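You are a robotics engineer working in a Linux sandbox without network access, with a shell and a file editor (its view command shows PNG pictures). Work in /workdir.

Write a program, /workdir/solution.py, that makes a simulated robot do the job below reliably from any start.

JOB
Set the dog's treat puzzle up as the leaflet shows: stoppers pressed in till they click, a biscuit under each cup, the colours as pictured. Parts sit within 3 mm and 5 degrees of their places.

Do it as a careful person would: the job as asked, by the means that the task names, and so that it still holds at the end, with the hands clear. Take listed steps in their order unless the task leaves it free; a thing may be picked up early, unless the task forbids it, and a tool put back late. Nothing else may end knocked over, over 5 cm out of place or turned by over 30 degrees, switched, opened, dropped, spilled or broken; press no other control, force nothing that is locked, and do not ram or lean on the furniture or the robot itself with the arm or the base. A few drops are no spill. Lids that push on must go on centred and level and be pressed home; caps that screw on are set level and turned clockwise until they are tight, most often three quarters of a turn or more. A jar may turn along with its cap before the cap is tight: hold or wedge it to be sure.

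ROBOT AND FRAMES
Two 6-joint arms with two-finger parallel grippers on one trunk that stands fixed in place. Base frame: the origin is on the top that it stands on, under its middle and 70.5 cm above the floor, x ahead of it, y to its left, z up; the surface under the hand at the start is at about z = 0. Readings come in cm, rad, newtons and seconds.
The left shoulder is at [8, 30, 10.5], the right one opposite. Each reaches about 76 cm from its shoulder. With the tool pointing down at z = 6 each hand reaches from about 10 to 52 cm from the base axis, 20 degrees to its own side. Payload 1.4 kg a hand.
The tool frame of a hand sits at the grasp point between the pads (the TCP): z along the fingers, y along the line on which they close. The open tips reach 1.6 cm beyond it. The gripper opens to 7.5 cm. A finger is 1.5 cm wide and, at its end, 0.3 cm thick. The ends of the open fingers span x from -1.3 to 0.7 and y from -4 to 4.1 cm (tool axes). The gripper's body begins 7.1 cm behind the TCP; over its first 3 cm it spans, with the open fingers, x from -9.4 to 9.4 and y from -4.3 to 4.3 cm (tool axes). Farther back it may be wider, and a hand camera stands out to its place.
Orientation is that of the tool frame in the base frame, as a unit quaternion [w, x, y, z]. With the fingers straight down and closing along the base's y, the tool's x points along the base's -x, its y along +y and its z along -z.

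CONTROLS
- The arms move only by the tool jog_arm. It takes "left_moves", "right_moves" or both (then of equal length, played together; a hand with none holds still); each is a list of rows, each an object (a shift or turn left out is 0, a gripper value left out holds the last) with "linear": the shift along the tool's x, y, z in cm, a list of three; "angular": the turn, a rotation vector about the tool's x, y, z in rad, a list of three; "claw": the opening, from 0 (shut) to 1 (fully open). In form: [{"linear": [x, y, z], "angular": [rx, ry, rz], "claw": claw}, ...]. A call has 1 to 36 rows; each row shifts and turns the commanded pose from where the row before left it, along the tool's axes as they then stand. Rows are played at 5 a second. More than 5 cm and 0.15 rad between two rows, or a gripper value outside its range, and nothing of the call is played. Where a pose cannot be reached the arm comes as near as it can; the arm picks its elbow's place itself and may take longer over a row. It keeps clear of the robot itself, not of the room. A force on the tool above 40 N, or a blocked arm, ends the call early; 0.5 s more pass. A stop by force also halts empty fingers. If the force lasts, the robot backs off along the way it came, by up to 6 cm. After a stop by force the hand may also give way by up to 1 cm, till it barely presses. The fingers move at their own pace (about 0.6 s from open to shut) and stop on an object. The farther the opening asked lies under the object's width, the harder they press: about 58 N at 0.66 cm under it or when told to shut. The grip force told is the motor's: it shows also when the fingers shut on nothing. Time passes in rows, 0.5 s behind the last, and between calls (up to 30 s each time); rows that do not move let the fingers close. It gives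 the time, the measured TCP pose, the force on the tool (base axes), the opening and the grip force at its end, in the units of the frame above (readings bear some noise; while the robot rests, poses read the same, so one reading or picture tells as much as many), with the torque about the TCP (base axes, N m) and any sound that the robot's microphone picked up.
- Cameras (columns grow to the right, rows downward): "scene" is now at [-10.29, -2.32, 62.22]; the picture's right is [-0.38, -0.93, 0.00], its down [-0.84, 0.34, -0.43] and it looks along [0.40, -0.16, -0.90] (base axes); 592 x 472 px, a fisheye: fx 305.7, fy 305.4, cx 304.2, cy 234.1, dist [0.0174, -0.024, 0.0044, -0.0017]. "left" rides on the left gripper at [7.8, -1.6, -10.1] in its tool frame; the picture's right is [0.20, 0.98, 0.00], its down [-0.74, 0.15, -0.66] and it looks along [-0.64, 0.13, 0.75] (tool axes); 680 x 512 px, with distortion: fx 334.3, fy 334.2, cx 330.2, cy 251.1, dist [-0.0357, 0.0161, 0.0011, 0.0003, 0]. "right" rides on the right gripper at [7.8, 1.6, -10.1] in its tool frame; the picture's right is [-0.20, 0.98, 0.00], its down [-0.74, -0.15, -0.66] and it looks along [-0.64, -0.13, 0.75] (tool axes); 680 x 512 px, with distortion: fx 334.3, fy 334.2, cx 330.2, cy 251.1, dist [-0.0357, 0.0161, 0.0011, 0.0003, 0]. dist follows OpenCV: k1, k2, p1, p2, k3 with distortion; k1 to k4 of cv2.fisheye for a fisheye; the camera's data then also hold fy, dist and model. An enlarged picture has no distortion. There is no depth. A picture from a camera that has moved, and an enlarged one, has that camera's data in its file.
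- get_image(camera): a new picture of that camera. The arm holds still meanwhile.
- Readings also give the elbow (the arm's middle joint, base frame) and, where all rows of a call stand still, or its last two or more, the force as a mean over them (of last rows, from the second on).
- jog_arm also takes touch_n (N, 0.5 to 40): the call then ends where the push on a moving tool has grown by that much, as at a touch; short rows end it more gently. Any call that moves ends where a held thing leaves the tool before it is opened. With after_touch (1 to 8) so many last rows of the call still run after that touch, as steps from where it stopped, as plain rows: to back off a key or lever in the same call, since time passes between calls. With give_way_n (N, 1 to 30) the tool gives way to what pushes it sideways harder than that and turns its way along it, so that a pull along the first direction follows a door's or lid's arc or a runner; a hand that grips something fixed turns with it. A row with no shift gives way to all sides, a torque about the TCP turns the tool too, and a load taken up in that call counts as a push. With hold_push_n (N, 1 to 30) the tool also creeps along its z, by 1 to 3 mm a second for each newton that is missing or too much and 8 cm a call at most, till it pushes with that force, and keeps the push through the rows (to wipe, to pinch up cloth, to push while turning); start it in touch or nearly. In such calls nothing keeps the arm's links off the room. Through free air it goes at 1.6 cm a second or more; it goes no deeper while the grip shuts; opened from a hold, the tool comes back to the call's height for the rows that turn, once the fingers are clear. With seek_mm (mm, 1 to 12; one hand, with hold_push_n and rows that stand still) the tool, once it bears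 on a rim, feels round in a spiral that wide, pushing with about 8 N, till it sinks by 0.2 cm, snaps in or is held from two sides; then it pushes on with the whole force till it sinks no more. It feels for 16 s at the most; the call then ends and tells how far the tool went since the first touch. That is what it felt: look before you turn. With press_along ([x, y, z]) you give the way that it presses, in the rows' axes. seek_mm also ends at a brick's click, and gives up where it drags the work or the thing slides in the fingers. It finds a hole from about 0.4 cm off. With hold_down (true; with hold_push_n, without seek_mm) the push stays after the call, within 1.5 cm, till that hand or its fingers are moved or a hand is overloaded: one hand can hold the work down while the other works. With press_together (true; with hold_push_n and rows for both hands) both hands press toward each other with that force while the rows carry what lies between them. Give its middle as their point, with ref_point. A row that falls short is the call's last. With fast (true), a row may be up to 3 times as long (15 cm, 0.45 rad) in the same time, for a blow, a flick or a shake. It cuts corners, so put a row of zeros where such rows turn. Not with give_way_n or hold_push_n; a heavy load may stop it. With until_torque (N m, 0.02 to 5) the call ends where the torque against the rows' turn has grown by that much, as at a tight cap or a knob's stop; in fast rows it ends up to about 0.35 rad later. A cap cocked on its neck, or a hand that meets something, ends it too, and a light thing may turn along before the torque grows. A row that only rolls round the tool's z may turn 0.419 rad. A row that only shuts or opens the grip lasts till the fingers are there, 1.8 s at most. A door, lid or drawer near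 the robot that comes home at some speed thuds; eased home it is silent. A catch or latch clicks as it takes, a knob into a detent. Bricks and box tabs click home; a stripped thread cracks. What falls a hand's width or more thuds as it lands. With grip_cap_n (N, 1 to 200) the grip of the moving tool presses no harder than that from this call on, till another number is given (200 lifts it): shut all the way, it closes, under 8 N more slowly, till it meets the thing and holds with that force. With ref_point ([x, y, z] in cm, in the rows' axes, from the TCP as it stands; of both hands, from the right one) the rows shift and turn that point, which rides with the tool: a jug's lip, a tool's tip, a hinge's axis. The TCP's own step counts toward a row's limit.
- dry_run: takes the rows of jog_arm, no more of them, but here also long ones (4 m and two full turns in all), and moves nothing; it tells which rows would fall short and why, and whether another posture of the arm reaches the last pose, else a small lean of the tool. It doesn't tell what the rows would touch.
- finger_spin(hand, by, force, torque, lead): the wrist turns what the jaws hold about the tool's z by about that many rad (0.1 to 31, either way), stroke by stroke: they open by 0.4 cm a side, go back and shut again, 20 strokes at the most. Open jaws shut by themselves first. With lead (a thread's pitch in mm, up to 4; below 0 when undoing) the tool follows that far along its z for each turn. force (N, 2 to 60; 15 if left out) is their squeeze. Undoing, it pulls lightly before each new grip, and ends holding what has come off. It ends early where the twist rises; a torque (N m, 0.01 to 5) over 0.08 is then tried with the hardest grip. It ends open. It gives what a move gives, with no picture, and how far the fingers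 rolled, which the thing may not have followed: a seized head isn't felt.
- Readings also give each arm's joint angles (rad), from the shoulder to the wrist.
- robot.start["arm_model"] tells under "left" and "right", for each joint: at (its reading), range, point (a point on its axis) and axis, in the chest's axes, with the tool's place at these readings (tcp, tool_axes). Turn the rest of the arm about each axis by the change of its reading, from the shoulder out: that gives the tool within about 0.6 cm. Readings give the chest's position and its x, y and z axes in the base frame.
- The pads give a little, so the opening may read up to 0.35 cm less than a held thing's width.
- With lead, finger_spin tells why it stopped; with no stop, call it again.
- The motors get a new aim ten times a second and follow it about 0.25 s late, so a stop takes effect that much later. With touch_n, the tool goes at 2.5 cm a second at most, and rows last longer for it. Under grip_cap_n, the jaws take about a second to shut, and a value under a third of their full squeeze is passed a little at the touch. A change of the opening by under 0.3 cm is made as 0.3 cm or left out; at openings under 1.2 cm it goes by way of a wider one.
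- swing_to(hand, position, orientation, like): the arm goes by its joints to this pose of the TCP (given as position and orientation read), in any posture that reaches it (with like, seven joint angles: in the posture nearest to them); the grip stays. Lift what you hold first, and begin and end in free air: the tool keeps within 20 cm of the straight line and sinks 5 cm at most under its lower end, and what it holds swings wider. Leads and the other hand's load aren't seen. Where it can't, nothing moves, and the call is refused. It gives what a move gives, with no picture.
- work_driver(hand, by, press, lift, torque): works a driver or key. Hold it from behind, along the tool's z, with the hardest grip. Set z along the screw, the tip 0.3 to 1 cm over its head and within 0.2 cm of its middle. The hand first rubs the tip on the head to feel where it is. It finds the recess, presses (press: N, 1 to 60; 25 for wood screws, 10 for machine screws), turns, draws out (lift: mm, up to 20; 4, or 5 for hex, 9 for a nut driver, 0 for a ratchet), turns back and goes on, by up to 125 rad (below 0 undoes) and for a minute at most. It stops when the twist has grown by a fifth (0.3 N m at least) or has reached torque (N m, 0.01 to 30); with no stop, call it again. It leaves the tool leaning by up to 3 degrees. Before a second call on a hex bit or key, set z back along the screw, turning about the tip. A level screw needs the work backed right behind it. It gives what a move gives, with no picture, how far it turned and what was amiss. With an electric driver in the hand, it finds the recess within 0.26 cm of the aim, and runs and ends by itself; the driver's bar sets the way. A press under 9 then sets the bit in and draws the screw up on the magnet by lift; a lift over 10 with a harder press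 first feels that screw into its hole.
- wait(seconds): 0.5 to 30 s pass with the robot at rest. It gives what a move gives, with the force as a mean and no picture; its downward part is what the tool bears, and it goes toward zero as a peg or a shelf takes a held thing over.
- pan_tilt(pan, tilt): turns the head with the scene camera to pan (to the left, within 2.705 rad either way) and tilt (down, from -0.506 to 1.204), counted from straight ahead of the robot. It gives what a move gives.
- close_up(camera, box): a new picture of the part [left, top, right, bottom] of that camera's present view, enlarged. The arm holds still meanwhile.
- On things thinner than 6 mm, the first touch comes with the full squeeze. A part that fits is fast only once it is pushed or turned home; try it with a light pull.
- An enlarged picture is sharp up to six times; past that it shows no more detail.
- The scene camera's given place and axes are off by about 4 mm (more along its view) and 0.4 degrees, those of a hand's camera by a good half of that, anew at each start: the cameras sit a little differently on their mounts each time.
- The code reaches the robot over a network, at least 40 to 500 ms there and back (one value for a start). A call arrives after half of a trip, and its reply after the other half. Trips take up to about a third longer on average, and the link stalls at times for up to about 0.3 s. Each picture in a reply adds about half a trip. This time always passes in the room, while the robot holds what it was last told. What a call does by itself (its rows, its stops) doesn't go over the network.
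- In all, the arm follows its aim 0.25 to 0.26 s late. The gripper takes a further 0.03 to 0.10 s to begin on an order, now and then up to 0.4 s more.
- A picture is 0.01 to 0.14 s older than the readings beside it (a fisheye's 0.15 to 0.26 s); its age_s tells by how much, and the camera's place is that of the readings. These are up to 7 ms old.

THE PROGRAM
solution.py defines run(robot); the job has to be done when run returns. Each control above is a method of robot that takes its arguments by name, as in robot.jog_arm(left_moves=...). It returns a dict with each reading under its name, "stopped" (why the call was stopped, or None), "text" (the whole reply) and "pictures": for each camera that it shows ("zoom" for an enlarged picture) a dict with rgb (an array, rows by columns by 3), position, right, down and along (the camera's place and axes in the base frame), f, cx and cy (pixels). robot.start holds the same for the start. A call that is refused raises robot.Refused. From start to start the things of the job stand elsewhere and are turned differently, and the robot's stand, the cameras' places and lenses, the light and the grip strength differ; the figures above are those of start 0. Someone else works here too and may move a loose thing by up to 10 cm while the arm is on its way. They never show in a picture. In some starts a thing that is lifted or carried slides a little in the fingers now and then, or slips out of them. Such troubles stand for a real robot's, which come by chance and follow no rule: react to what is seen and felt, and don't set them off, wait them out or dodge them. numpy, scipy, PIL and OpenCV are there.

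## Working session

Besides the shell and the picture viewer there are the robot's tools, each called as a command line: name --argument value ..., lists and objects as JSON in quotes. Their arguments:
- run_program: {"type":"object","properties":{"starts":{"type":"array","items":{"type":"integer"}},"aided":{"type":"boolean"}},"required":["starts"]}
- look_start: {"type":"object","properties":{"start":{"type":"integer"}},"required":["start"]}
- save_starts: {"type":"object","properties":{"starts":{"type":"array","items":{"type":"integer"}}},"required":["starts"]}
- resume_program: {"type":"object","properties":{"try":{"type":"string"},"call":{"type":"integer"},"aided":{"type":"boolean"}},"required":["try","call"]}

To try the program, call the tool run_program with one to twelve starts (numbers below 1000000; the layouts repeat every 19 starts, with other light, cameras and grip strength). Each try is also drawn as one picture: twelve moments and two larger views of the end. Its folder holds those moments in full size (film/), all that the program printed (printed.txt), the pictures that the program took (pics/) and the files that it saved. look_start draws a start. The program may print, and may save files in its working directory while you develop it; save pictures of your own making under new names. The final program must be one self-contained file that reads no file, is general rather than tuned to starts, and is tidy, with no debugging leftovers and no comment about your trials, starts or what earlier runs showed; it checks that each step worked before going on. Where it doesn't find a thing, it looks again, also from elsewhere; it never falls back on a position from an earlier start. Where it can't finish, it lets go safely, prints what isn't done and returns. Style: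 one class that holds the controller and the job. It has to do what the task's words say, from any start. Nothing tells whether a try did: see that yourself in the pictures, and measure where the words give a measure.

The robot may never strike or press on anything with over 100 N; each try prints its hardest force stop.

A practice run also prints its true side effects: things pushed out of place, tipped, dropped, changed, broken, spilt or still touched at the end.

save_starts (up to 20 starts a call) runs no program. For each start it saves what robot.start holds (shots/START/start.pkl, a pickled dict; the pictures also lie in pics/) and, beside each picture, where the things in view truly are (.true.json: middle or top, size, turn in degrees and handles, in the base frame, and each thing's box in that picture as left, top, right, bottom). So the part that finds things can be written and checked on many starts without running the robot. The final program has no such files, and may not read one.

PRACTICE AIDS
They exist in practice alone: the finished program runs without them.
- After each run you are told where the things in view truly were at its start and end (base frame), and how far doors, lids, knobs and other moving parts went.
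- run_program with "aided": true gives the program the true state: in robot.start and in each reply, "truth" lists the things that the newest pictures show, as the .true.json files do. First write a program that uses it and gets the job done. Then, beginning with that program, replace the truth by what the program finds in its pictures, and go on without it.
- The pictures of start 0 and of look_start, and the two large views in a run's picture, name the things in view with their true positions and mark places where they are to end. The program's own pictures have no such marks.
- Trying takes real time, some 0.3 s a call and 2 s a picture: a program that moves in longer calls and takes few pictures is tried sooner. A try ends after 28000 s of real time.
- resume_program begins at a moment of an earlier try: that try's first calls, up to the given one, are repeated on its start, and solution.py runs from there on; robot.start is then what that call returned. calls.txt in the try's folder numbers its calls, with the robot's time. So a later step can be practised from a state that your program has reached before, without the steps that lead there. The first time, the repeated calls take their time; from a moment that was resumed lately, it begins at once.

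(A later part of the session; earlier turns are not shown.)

View /workdir/tmp/a.png

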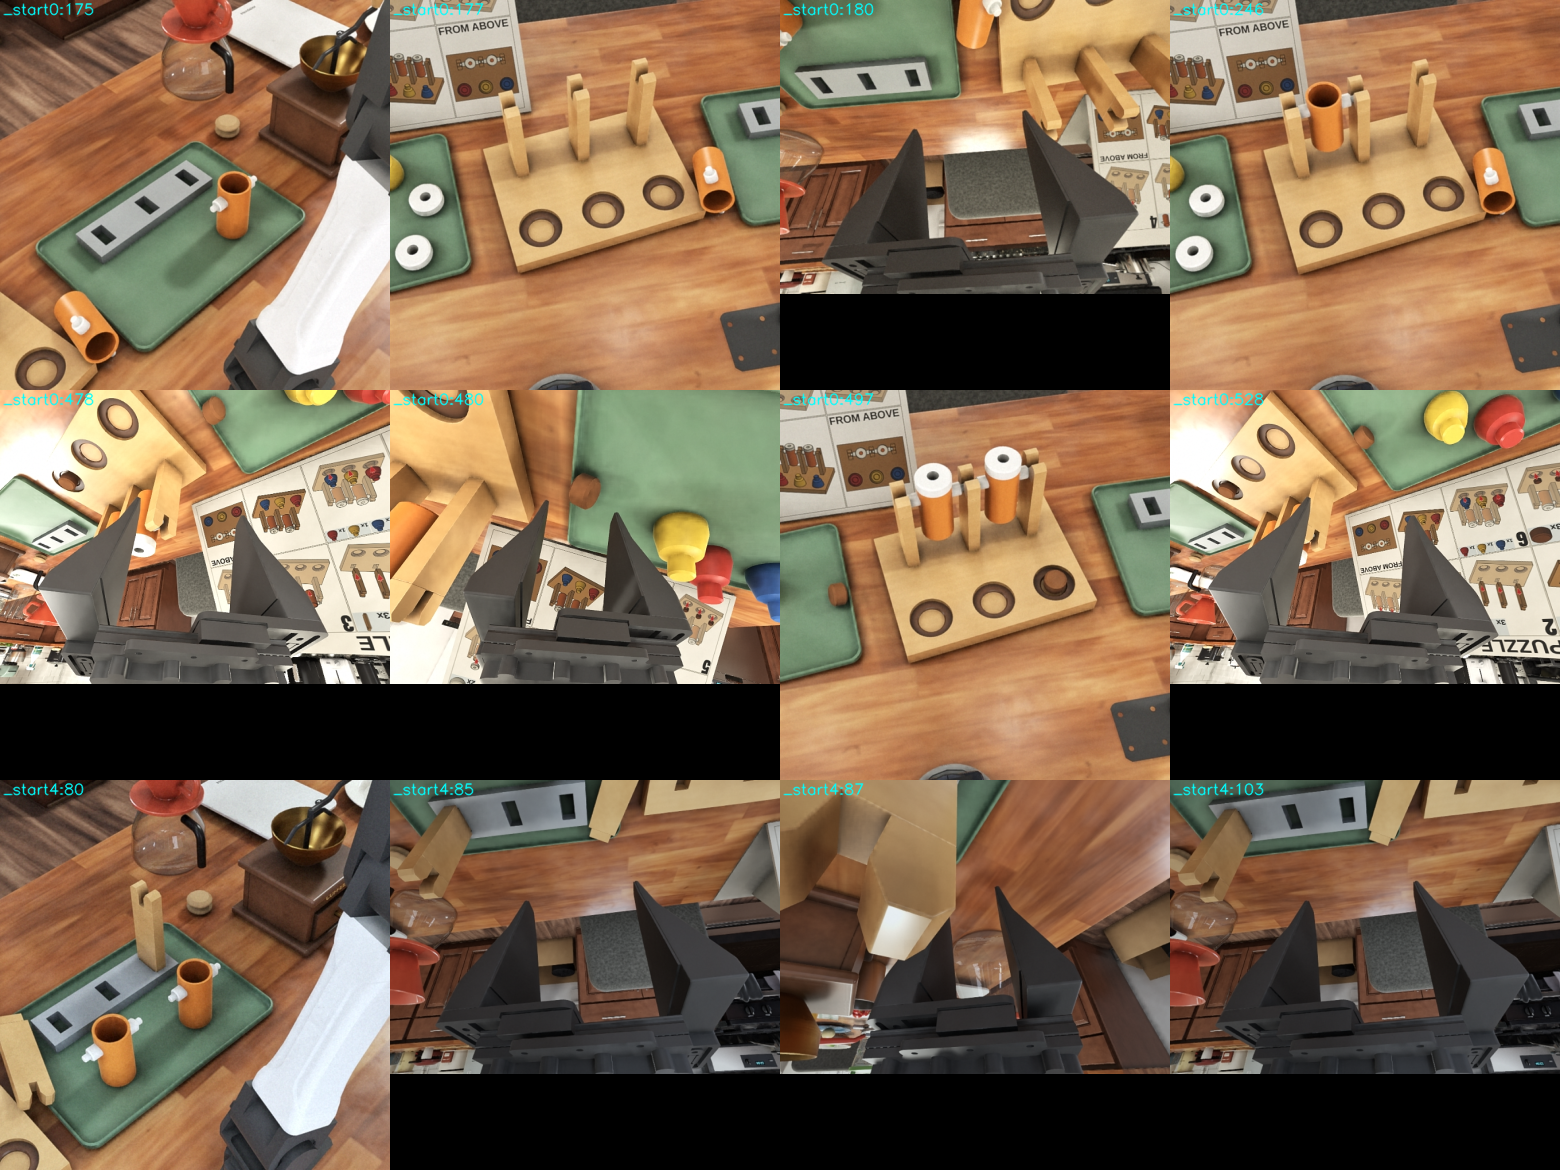

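```bash
cd /workdir; ls; wc -l src/*.py; cat build.sh; cat src/a_geom.py
```

```text
build.sh
dev.py
ed.py
kin.py
layouts.py
lg.sh
pics
refit.py
resume.py
runs
scene.py
shapefit.py
shots
show.py
sm.sh
solution.py
src
start0
tmp
util.py
view.py
vis.py
  571 src/a_geom.py
  157 src/b_parts.py
  200 src/c_arm.py
  754 src/d_job.py
  216 src/z_dev.py
 1898 total
#!/bin/sh
cd /workdir
cat src/a_geom.py src/b_parts.py src/c_arm.py src/d_job.py > tmp/core.py
if [ "$1" = final ]; then cp tmp/core.py solution.py; else cat tmp/core.py src/z_dev.py > solution.py; fi
python3 -m py_compile solution.py && wc -l solution.py; rm -rf __pycache__
"""Sets up the dog's treat puzzle in the leaflet's order: uprights, bottles, stoppers, biscuits, cups.

Lengths are in cm and poses are 4x4 matrices. Every part has a solid model. Its pose is measured by
fitting the model's edges to a picture; a held part and its seat are measured in the same picture,
so the errors of the arm and of the camera's mount drop out of the last correction.
"""
from collections import Counter
from contextlib import suppress
from functools import lru_cache
from itertools import islice, permutations, product
from types import SimpleNamespace

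import cv2
import numpy as np
from scipy.optimize import least_squares
from scipy.spatial import ConvexHull
from scipy.spatial.transform import Rotation

X, Y, Z = np.eye(3)
DEG = np.pi / 180


# ---------------------------------------------------------------- poses

def pose(rotation=None, position=(0, 0, 0)):
    T = np.eye(4)
    if rotation is not None:
        T[:3, :3] = rotation
    T[:3, 3] = position
    return T


def from_axes(axes, position):
    u, _, vt = np.linalg.svd(np.transpose(axes))
    return pose(u @ vt, position)


def shift(x=0.0, y=0.0, z=0.0):
    return pose(None, (x, y, z))


def turn(vector):
    """The pose that turns about the origin by a rotation vector."""
    return pose(cv2.Rodrigues(np.asarray(vector, float))[0])


def turn_about(point, vector):
    return shift(*point) @ turn(vector) @ shift(*-np.asarray(point))


def inverse(T):
    return pose(T[:3, :3].T, -T[:3, :3].T @ T[:3, 3])


def carry(T, points):
    return np.asarray(points, float) @ T[:3, :3].T + T[:3, 3]


def rotvec(T):
    return Rotation.from_matrix(T[:3, :3]).as_rotvec()


def unit(v):
    v = np.asarray(v, float)
    return v / np.maximum(np.linalg.norm(v, axis=-1, keepdims=True), 1e-9)


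def heading(T):
    """Direction of a pose's x axis seen from above, in degrees."""
    return np.degrees(np.arctan2(T[1, 0], T[0, 0]))


def tilt(T):
    """Angle between a pose's z axis and the vertical, in degrees."""
    return np.degrees(np.arccos(np.clip(T[2, 2], -1, 1)))


def wrap(degrees, period=360):
    return (degrees + period / 2) % period - period / 2


def level(position, yaw=0.0):
    return shift(*position) @ turn(Z * yaw * DEG)


def tool_pose(position, yaw, lean):
    """Fingers down, leaning by `lean` degrees towards the heading `yaw` and closing across it."""
    return level(position, yaw) @ turn(Y * (180 - lean) * DEG)


def between(A, B, share):
    start, end = A[:3, 3], B[:3, 3]
    rotation = A[:3, :3] @ turn(rotvec(inverse(A) @ B) * share)[:3, :3]
    return pose(rotation, start + (end - start) * share)


def difference(A, B):
    """Shift and turn (base axes) that lead from pose A to pose B."""
    return np.r_[B[:3, 3] - A[:3, 3], rotvec(B @ inverse(A))]


def distance(A, B):
    return np.linalg.norm(B[:3, 3] - A[:3, 3])


def angle(A, B):
    return np.degrees(np.linalg.norm(rotvec(B @ inverse(A))))


# ---------------------------------------------------------------- solid models
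# An edge sample is a row: point, tangent, and the normals of the two faces that meet there.

def line_samples(a, b, normal_a, normal_b, step=0.2, most=200):
    a, b = np.asarray(a, float), np.asarray(b, float)
    count = int(np.clip(round(np.linalg.norm(b - a) / step), 1, most))
    points = a + np.outer((np.arange(count) + 0.5) / count, b - a)
    return np.hstack([points, np.tile(np.r_[unit(b - a), normal_a, normal_b], (count, 1))])


def circle(count):
    angles = np.arange(count) * 2 * np.pi / count
    return np.c_[np.cos(angles), np.sin(angles), np.zeros(count)]


def ring_samples(centre, radius, slope_a, slope_b, count=48):
    """A level circle; a slope is the (radial, upward) normal of an adjoining face."""
    radial = circle(count)
    normals = [radial * out + Z * up for out, up in (slope_a, slope_b)]
    return np.hstack([np.asarray(centre) + radius * radial, np.cross(Z, radial)] + normals)


def rim(centre, radius):
    """The edge of a round hole in a level face."""
    return ring_samples(centre, radius, (0, 1), (-0.2, -1), max(24, int(24 * radius)))


def moved_samples(T, samples):
    rows = samples.reshape(-1, 4, 3) @ T[:3, :3].T
    rows[:, 0] += T[:3, 3]
    return rows.reshape(-1, 12)


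def core_of(corners, count=40):
    """Points spread through the inside of a convex solid."""
    mixes = np.random.default_rng(0).dirichlet(np.full(len(corners), 1.5 / len(corners)), count)
    return 0.8 * mixes @ corners + 0.2 * corners.mean(0)


def hull(points, **spacing):
    """A convex solid with flat faces."""
    points = np.asarray(points, float)
    mesh = ConvexHull(points)
    edges = []
    for i, neighbours in enumerate(mesh.neighbors):
        for j in neighbours[neighbours > i]:
            normal_a, normal_b = mesh.equations[i, :3], mesh.equations[j, :3]
            if normal_a @ normal_b < 0.995:
                a, b = np.intersect1d(mesh.simplices[i], mesh.simplices[j])
                edges.append(line_samples(points[a], points[b], normal_a, normal_b, **spacing))
    planes = np.unique(mesh.equations.round(5), axis=0)
    return SimpleNamespace(planes=planes, edges=np.vstack(edges), corners=points, core=core_of(points),
                           profile=None, slopes=None, frame=np.eye(4))


def stack(*layers, **spacing):
    """The hull of level rectangles, each given as (z, x from, x to, y from, y to)."""
    return hull([(x, y, z) for z, x0, x1, y0, y1 in layers for x in (x0, x1) for y in (y0, y1)], **spacing)


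def lathe(*profile):
    """A convex solid of revolution about the z axis, from (radius, height) pairs."""
    profile = np.asarray(profile, float)
    slopes = [(0, -1)] + [unit([dz, -dr]) for dr, dz in np.diff(profile, axis=0)] + [(0, 1)]
    rings = [ring_samples(Z * z, r, slopes[i], slopes[i + 1], max(16, int(24 * r)))
             for i, (r, z) in enumerate(profile)]
    corners = np.vstack([r * circle(16) + Z * z for r, z in profile])
    planes = np.unique(ConvexHull(corners).equations.round(5), axis=0)
    return SimpleNamespace(planes=planes, edges=np.vstack(rings), corners=corners, core=core_of(corners),
                           profile=profile, slopes=slopes[1:-1], frame=np.eye(4))


def moved(T, solid):
    return SimpleNamespace(planes=solid.planes @ inverse(T), edges=moved_samples(T, solid.edges),
                           corners=carry(T, solid.corners), core=carry(T, solid.core),
                           profile=solid.profile, slopes=solid.slopes, frame=T @ solid.frame)


def lathe_outline(solid, eye):
    """The lines along which a solid of revolution curves away from the eye."""
    eye = carry(inverse(solid.frame), eye)
    away, direction = np.hypot(eye[0], eye[1]), np.arctan2(eye[1], eye[0])
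    lines = [np.zeros((0, 12))]
    for (r0, z0), (r1, z1), (out, up) in zip(solid.profile, solid.profile[1:], solid.slopes):
        cosine = (r0 - up * (eye[2] - z0) / out) / max(away, 1e-6)
        for side in (-1, 1) if abs(cosine) < 1 else ():
            radial = carry(turn(Z * (direction + side * np.arccos(cosine))), X)
            a, b, normal = radial * r0 + Z * z0, radial * r1 + Z * z1, radial * out + Z * up
            towards = 0.1 * unit(eye - a)
            lines.append(line_samples(a, b, normal + towards, normal - towards))
    return moved_samples(solid.frame, np.vstack(lines))


def shape(solids, colours=(), rims=(), blur=0.03, **facts):
    """A thing made of convex solids, with the rims of its holes; `blur` is how unsure its outline is."""
    points = np.vstack([solid.edges[::3, :3] for solid in solids] + [solid.corners for solid in solids])
    middle = (points.min(0) + points.max(0)) / 2
    return SimpleNamespace(solids=solids, colours=colours, rims=np.vstack([np.zeros((0, 12)), *rims]), blur=blur,
                           points=points, middle=middle, radius=np.linalg.norm(points - middle, axis=1).max(), **facts)


def lowest(body, T):
    return (body.points @ T[2, :3]).min() + T[2, 3]


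def clearance(bodies, obstacles, enough=3.0):
    """The least distance between two lists of (shape, pose); negative where they overlap."""
    least = enough
    for a, place_a in bodies:
        for b, place_b in obstacles:
            a_in_b = inverse(place_b) @ place_a
            for inner, outer, T in (a, b, a_in_b), (b, a, inverse(a_in_b)):
                points = carry(T, inner.points)
                points = points[np.linalg.norm(points - outer.middle, axis=1) < outer.radius + least]
                if len(points) == 0:
                    break
                least = min(least, *(-depth_in(solid, points).max() for solid in outer.solids))
    return least


def hidden_by(solid, points, eye, margin):
    """Which points have the solid, grown by the margin, between them and the eye."""
    start = points @ solid.planes[:, :3].T + solid.planes[:, 3] - margin
    rate = (eye - points) @ solid.planes[:, :3].T
    at = -start / np.where(np.abs(rate) < 1e-9, 1e-9, rate)
    enter = np.where(rate <= -1e-9, at, 0).max(axis=1, initial=0)
    leave = np.where(rate > -1e-9, at, 1).min(axis=1, initial=1)
    return enter < leave


def depth_in(solid, points):
    """How far points lie inside a solid; outside it, minus a lower bound of their distance."""
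    return -(points @ solid.planes[:, :3].T + solid.planes[:, 3]).max(axis=-1)


def hidden_by_others(points, eye, others):
    hidden, rays = np.zeros(len(points), bool), unit(points - eye)
    for other, place in others:
        back = inverse(place)
        near = np.linalg.norm(np.cross(rays, carry(place, other.middle) - eye), axis=1) < other.radius + other.blur
        for solid in other.solids if near.any() else ():
            hidden[near] |= hidden_by(solid, carry(back, points[near]), carry(back, eye), other.blur)
    return hidden


def visible_edges(part, T, eye):
    """The part's edge samples that the eye sees, which lie on its outline, and their solids' numbers."""
    local_eye = carry(inverse(T), eye)
    groups = []
    for solid in part.solids:
        samples = solid.edges
        if solid.profile is not None:
            samples = np.vstack([samples, lathe_outline(solid, local_eye)])
        for other in part.solids:
            if other is not solid:
                samples = samples[depth_in(other, samples[:, :3]) < -0.015]
        groups.append(samples)
    groups[0] = np.vstack([groups[0], part.rims])
    samples = np.vstack(groups)
    owner = np.repeat(np.arange(len(groups)), [len(group) for group in groups])
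    sight = local_eye - samples[:, :3]
    front_a, front_b = (samples[:, 6:9] * sight).sum(1) > 0, (samples[:, 9:] * sight).sum(1) > 0
    seen, outline = front_a | front_b, front_a ^ front_b
    for solid in part.solids:
        seen[seen] = ~hidden_by(solid, samples[seen, :3], local_eye, -0.02)
    return samples[seen], outline[seen], owner[seen]


# ---------------------------------------------------------------- pictures

def make_view(picture):
    """A picture with its camera; `T` is the camera's pose."""
    rgb = np.ascontiguousarray(picture["rgb"][..., :3], np.float32)
    return SimpleNamespace(
        smooth=cv2.GaussianBlur(rgb, (0, 0), 0.7), hiders=[],
        T=from_axes([picture["right"], picture["down"], picture["along"]], picture["position"]),
        size=np.array(rgb.shape[1::-1]), f=np.array([picture["f"], picture.get("fy", picture["f"])]),
        centre=np.array([picture["cx"], picture["cy"]]), fisheye=picture.get("model") == "fisheye",
        dist=np.asarray(picture.get("dist", np.zeros(5)), float))


def project(view, points):
    """Pixels of points in the base frame; points behind the camera land far outside the picture."""
    local = carry(inverse(view.T), points)
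    depth = np.maximum(local[..., 2], 1e-3)
    x, y, k = local[..., 0] / depth, local[..., 1] / depth, view.dist
    r2 = x * x + y * y
    if view.fisheye:
        radius = np.sqrt(r2) + 1e-9
        theta = np.arctan(radius)
        gain = theta / radius * np.polyval([k[3], k[2], k[1], k[0], 1], theta * theta)
        x, y = x * gain, y * gain
    else:
        r2 = np.minimum(r2, 2.5)
        gain = 1 + r2 * (k[0] + r2 * (k[1] + r2 * k[4]))
        skew = 2 * np.clip(k[2] * y + k[3] * x, -0.1, 0.1)
        x, y = x * (gain + skew) + k[3] * r2, y * (gain + skew) + k[2] * r2
    return np.stack([x, y], -1) * view.f + view.centre


def in_picture(view, pixels, margin=3):
    return ((pixels > margin) & (pixels < view.size - 1 - margin)).all(-1)


def sample(image, pixels):
    """The image's values at pixels, given as an array of any shape that ends in 2."""
    flat = np.clip(pixels.reshape(-1, 2), -10, 5000).astype(np.float32)
    count = len(flat)
    flat = np.vstack([flat, np.zeros((256 - count % 256, 2), np.float32)]).reshape(-1, 256, 2)
    values = cv2.remap(image, flat, None, cv2.INTER_LINEAR, borderMode=cv2.BORDER_REPLICATE)
    return values.reshape(-1, *image.shape[2:])[:count].reshape(pixels.shape[:-1] + image.shape[2:])


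def chroma(rgb):
    """Colour without brightness: a point in the plane whose angle is the hue; grey lies at 0."""
    rgb = np.asarray(rgb, float)
    return rgb @ np.array([[1, 0], [-0.5, 0.866], [-0.5, -0.866]]) / (rgb.sum(-1, keepdims=True) + 20)


def likeness(colours, reference, slack=1.0):
    """1 where colours have the reference's chroma, falling quickly with hue and slowly with saturation."""
    size = np.linalg.norm(reference, axis=-1)
    along = unit(reference + 1e-6)
    offset = chroma(colours) - reference
    saturation = (offset * along).sum(-1) / (0.05 + 0.4 * size)
    hue = (offset * along[..., ::-1] * [1, -1]).sum(-1) / (0.035 + 0.03 * size)
    return np.exp(-0.5 * (saturation ** 2 + hue ** 2) / slack ** 2)


def resemblance(colours, rgb):
    """How like a colour the colours are, allowing for light, shade and overexposed channels."""
    rgb, full = np.asarray(rgb, float), colours > 235
    gain = (colours * ~full).sum(-1, keepdims=True) / np.maximum((rgb * ~full).sum(-1, keepdims=True), 1)
    colours = np.where(full, np.maximum(colours, gain * rgb), colours)
    brightness = np.log((colours.sum(-1) + 20) / rgb.sum(-1))
    return likeness(colours, chroma(rgb)) * np.exp(-0.5 * (brightness / 0.55) ** 2)


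def in_sight(view, points, others):
    hidden = hidden_by_others(points, view.T[:3, 3], [*others, *view.hiders])
    return in_picture(view, project(view, points)) & ~hidden


def seen_colours(view, points, others=()):
    """The picture's colours at those of the points that it shows."""
    return sample(view.smooth, project(view, points[in_sight(view, points, others)]))


def edge_candidates(view, part, T, others, reach):
    """For each visible edge sample, the likeliest colour steps across it within `reach` cm."""
    samples, outline, owner = visible_edges(part, T, view.T[:3, 3])
    keep = in_sight(view, carry(T, samples[:, :3]), others)
    if (keep & outline).sum() < 3:
        return None
    sight = keep[outline].mean()
    samples, outline, owner = samples[keep], outline[keep], owner[keep]
    placed = moved_samples(T, samples)
    points = placed[:, :3]
    pixels = project(view, points)
    along = unit(project(view, points + 0.01 * placed[:, 3:6]) - pixels)
    across = along[:, ::-1] * [1, -1]
    outward = project(view, points + 0.01 * (placed[:, 6:9] + placed[:, 9:])) - pixels
    across *= np.where((outward * across).sum(1) < 0, -1, 1)[:, None]
    scale = view.f[0] / np.median(np.linalg.norm(points - view.T[:3, 3], axis=1))
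    span = max(2.5, reach * scale)
    step = max(0.5, span / 30)
    offsets = np.arange(-np.ceil(span / step) - 2, np.ceil(span / step) + 3) * step
    line = pixels[:, None] + offsets[:, None] * across[:, None]
    profile = sum(sample(view.smooth, line + side * along[:, None]) for side in (-2, 0, 2)) / 3
    slope = np.linalg.norm(profile[:, 2:] - profile[:, :-2], axis=2)
    peaks = np.where((slope[:, 1:-1] > slope[:, :-2]) & (slope[:, 1:-1] >= slope[:, 2:]), slope[:, 1:-1], 0)
    best = np.argsort(-peaks, axis=1)[:, :5]
    before, top, after = (np.take_along_axis(slope, best + i, 1) for i in range(3))
    refinement = np.clip(0.5 * (before - after) / np.minimum(before - 2 * top + after, -1e-6), -1, 1)
    offset = offsets[best + 2] + refinement * step
    strength = np.maximum(np.take_along_axis(peaks, best, 1) - 2, 0)
    weight = strength / (strength + 6)
    inner, outer = (sample(view.smooth, pixels[:, None] + (offset + side)[..., None] * across[:, None])
                    for side in (-2, 2))
    for number, solid in enumerate(part.solids):
        rows = outline & (owner == number)
        colours = seen_colours(view, carry(T, solid.core), others) if rows.any() else ()
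        if len(colours) > 3:
            own = np.median(chroma(colours), axis=0)
            weight[rows] *= (0.2 + 0.8 * likeness(inner[rows], own, 1.5)) * (1 - 0.4 * likeness(outer[rows], own))
    weight[~outline] *= 0.3
    return SimpleNamespace(view=view, points=samples[:, :3], outline=outline, pixels=pixels, across=across,
                           offset=offset, weight=weight, span=span, scale=scale, sight=sight)


def edge_slopes(found, T, pivot):
    """By how many pixels each sample moves across its edge for 1 cm along each of the pivot's axes."""
    points = carry(T, found.points)
    pixels = project(found.view, points)
    return np.stack([((project(found.view, points + 1e-3 * axis) - pixels) * found.across).sum(1) * 1e3
                     for axis in (T @ pivot)[:3, :3].T], 1)


def likely_shifts(found, T, pivot, spread, reach, count):
    """The shifts within reach, well apart, at which the most edge samples meet a candidate."""
    ranges = [np.linspace(-1, 1, 11) * min(reach, 3 * s) if s > reach / 12 else [0.0] for s in spread[:3]]
    shifts = np.stack(np.meshgrid(*ranges), -1).reshape(-1, 3)
    some = slice(None, None, 1 + len(found.points) // 250)
    gaps = found.offset[some, None] - (edge_slopes(found, T, pivot)[some] @ shifts.T)[..., None]
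    near = np.maximum(1 - np.abs(gaps) / max(1.5, found.span / 4), 0)
    votes = (near * found.weight[some, None]).max(2).mean(0) - 0.01 * ((shifts / spread[:3]) ** 2).sum(1)
    for _ in range(count):
        best = shifts[np.argmax(votes)]
        yield best
        votes[np.linalg.norm(shifts - best, axis=1) < 0.45 * reach] -= 1


def edge_residuals(found, T, tolerance):
    """Each sample's distance in pixels to its likeliest candidate, with that match's weight."""
    travelled = ((project(found.view, carry(T, found.points)) - found.pixels) * found.across).sum(1)
    gaps = found.offset - travelled[:, None]
    weights = found.weight / (1 + (gaps / tolerance) ** 2) ** 2
    best = weights.argmax(1)[:, None]
    return np.take_along_axis(gaps, best, 1)[:, 0], np.take_along_axis(weights, best, 1)[:, 0]


def fit(view, part, guess, spread, reach, others=(), starts=None, pivot=None, tries=1):
    """Fits a part's pose to the edges in a picture, looking up to `reach` cm from the guess or `starts`.

    `spread` is how far the pose may be from the guess: three shifts (cm) and three turns (degrees)
    in the frame `pivot`, by default the part's own axes at its middle. The result's `score` ranks it
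    among others, and `sight` tells how much of the outline was in sight.
    """
    spread = np.asarray(spread, float)
    prior = 1 / np.r_[spread[:3], spread[3:] * DEG] ** 2
    pivot = shift(*part.middle) if pivot is None else pivot
    back = inverse(pivot)

    def departure(T):
        offset = inverse(guess @ pivot) @ T @ pivot
        return np.r_[offset[:3, 3], rotvec(offset)]

    def refine(T, stages):
        while stages[-1] > 0.1:
            stages.append(stages[-1] * 0.55)
        for stage in stages + stages[-1:]:
            found = edge_candidates(view, part, T, others, stage)
            if found is None:
                return unseen
            for narrowing in (0.6, 0.45, 0.35, 0.25):
                gaps, weights = edge_residuals(found, T, max(found.span * narrowing, 0.7))
                weights = weights / (0.3 + (0.02 * found.scale) ** 2)
                slopes = edge_slopes(found, T, pivot)
                jacobian = np.hstack([slopes, np.cross(carry(back, found.points), slopes)])
                step = np.linalg.solve(np.diag(prior) + jacobian.T @ (jacobian * weights[:, None]),
                                       jacobian.T @ (gaps * weights) - prior * departure(T))
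                T = T @ pivot @ shift(*step[:3]) @ turn(step[3:]) @ back
        support = edge_residuals(found, T, 1.0)[1].sum() / max(found.outline.sum(), 12)
        return SimpleNamespace(T=T, sight=found.sight, score=support - 0.002 * prior @ departure(T) ** 2)

    unseen = SimpleNamespace(T=guess, sight=0.0, score=-np.inf)
    results = [unseen]
    for start in starts or [guess]:
        first = edge_candidates(view, part, start, others, reach)
        for offset in likely_shifts(first, start, pivot, spread, reach, tries) if first else ():
            results.append(refine(start @ pivot @ shift(*offset) @ back, [reach * (0.6 if tries == 1 else 0.35)]))
    return best_of(results)


def best_of(fits):
    return max(fits, key=lambda result: result.score)


def colour_match(view, part, T, others=()):
    """How well the picture has each of the part's colours where it should be, from 0 to 1."""
    matches = []
    for colour in set(part.colours):
        core = np.vstack([solid.core for solid, own in zip(part.solids, part.colours) if own == colour])
        colours = seen_colours(view, carry(T, core), others)
        if len(colours) > 5:
            matches.append(np.percentile(resemblance(colours, colour), 70))
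    return min(matches, default=0.0)


def along_edges(view, pixels, across, things):
    """Which edge pixels lie on an edge of one of the things that runs the same way."""
    eye, shared = view.T[:3, 3], np.zeros(len(pixels), bool)
    for thing, T in things:
        samples = moved_samples(T, visible_edges(thing, T, eye)[0])
        middles = project(view, samples[:, :3])
        near = ((middles > pixels.min(0) - 15) & (middles < pixels.max(0) + 15)).all(1)
        samples, middles = samples[near], middles[near]
        along = unit(project(view, samples[:, :3] + 0.01 * samples[:, 3:6]) - middles)
        scale = view.f[0] / np.linalg.norm(samples[:, :3] - eye, axis=1)
        gaps = pixels[:, None] - middles
        close = (np.linalg.norm(gaps, axis=2) < 2 + 0.4 * scale) & (np.abs((gaps * across[:, None]).sum(2)) < 1 + 0.2 * scale)
        shared |= (close & (np.abs(across @ along.T) < 0.5)).any(1)
    return shared


def clarity(view, part, T, others=(), doubt=0.0):
    """The share of a part's outline at which the picture has an edge, however faint, that runs the same way.

    What is hidden or lies on the edges of other things cannot be checked; `doubt` of it counts as missing.
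    """
    found = edge_candidates(view, part, T, others, 0.1)
    if found is None:
        return 0.0
    pixels, across = found.pixels[found.outline], found.across[found.outline, None]
    along = across[..., ::-1] * [1, -1]

    def change(at, step, aside):
        pairs = [sample(view.smooth, at + step + k * aside) - sample(view.smooth, at - step + k * aside)
                 for k in (-1, 0, 1)]
        return np.linalg.norm(np.mean(pairs, axis=0), axis=-1)

    near = pixels[:, None] + np.linspace(-1, 1, 5)[:, None] * (1 + 0.03 * found.scale) * across
    steps, ripples = change(near, across, 2 * along), change(near, 2 * along, across) / 2
    edges = np.take_along_axis(steps ** 2 / (steps ** 2 + 3 * ripples ** 2 + 25), steps.argmax(1)[:, None], 1)
    edges = edges[~along_edges(view, pixels, across[:, 0], others), 0]
    edges = np.r_[edges, [0.5] * (12 - len(edges))]
    return edges.sum() / (len(edges) + doubt * max(0, len(pixels) / found.sight - len(edges)))


def search(view, part, attitudes, places, count, variants=1):
    """The likeliest poses of a part in a picture: one of the attitudes, shifted to one of the places.

    Of the `count` poses, no more than `variants` lie at one place.
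    """
    palette = list(dict.fromkeys(part.colours))
    alike = np.dstack([resemblance(view.smooth, colour) for colour in palette]).astype(np.float32)
    likely = cv2.blur(alike[..., 0], (15, 15))

    def rate(spots, samples, colours):
        """For each spot, how well the outline's samples part the colours inside from others outside."""
        across = unit(np.cross(samples[:, 3:6], samples[:, :3] + spots.mean(0) - eye))
        across *= part.grain * np.sign((across * (samples[:, 6:9] + samples[:, 9:])).sum(1))[:, None]
        inner, outer = (project(view, spots[:, None] + samples[:, :3] + side * across) for side in (-1, 1))
        own = np.s_[:, np.arange(len(colours)), colours]
        step = np.linalg.norm(sample(view.smooth, inner) - sample(view.smooth, outer), axis=-1)
        edge = step / (step + 25) * sample(alike, inner)[own] * (1 - 0.5 * sample(alike, outer)[own])
        return (edge * in_picture(view, outer)).sum(1) / max(len(colours), 1)

    eye, hits = view.T[:3, 3], []
    tiles = np.unique(places // 15, axis=0, return_inverse=True)[1].ravel()
    for attitude in attitudes:
        pixels = project(view, places + carry(attitude, part.middle))
        possible = in_picture(view, pixels) & (sample(likely, pixels) > 0.2)
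        for tile in np.unique(tiles[possible]):
            spots = places[possible & (tiles == tile)]
            samples, outline, owner = visible_edges(part, attitude, eye - spots.mean(0))
            for most in 14, 60:
                some = np.flatnonzero(outline)[::1 + outline.sum() // most]
                colours = np.array([palette.index(part.colours[i]) for i in owner[some]], int)
                scores = rate(spots, moved_samples(attitude, samples[some]), colours)
                best = np.argsort(-scores)[:100]
                spots, scores = spots[best], scores[best]
            hits += [(score, spot, attitude) for score, spot in zip(scores[:40], spots) if score > 0.1]
    chosen, middle = [], shift(*part.middle)
    for _, place, attitude in sorted(hits, key=lambda hit: -hit[0])[:2000]:
        T = shift(*place) @ attitude
        near = [other for other in chosen if distance(T @ middle, other @ middle) < 2]
        if len(near) < variants and all(angle(T, other) > 15 for other in near):
            chosen.append(T)
        if len(chosen) == count:
            break
    return chosen
```

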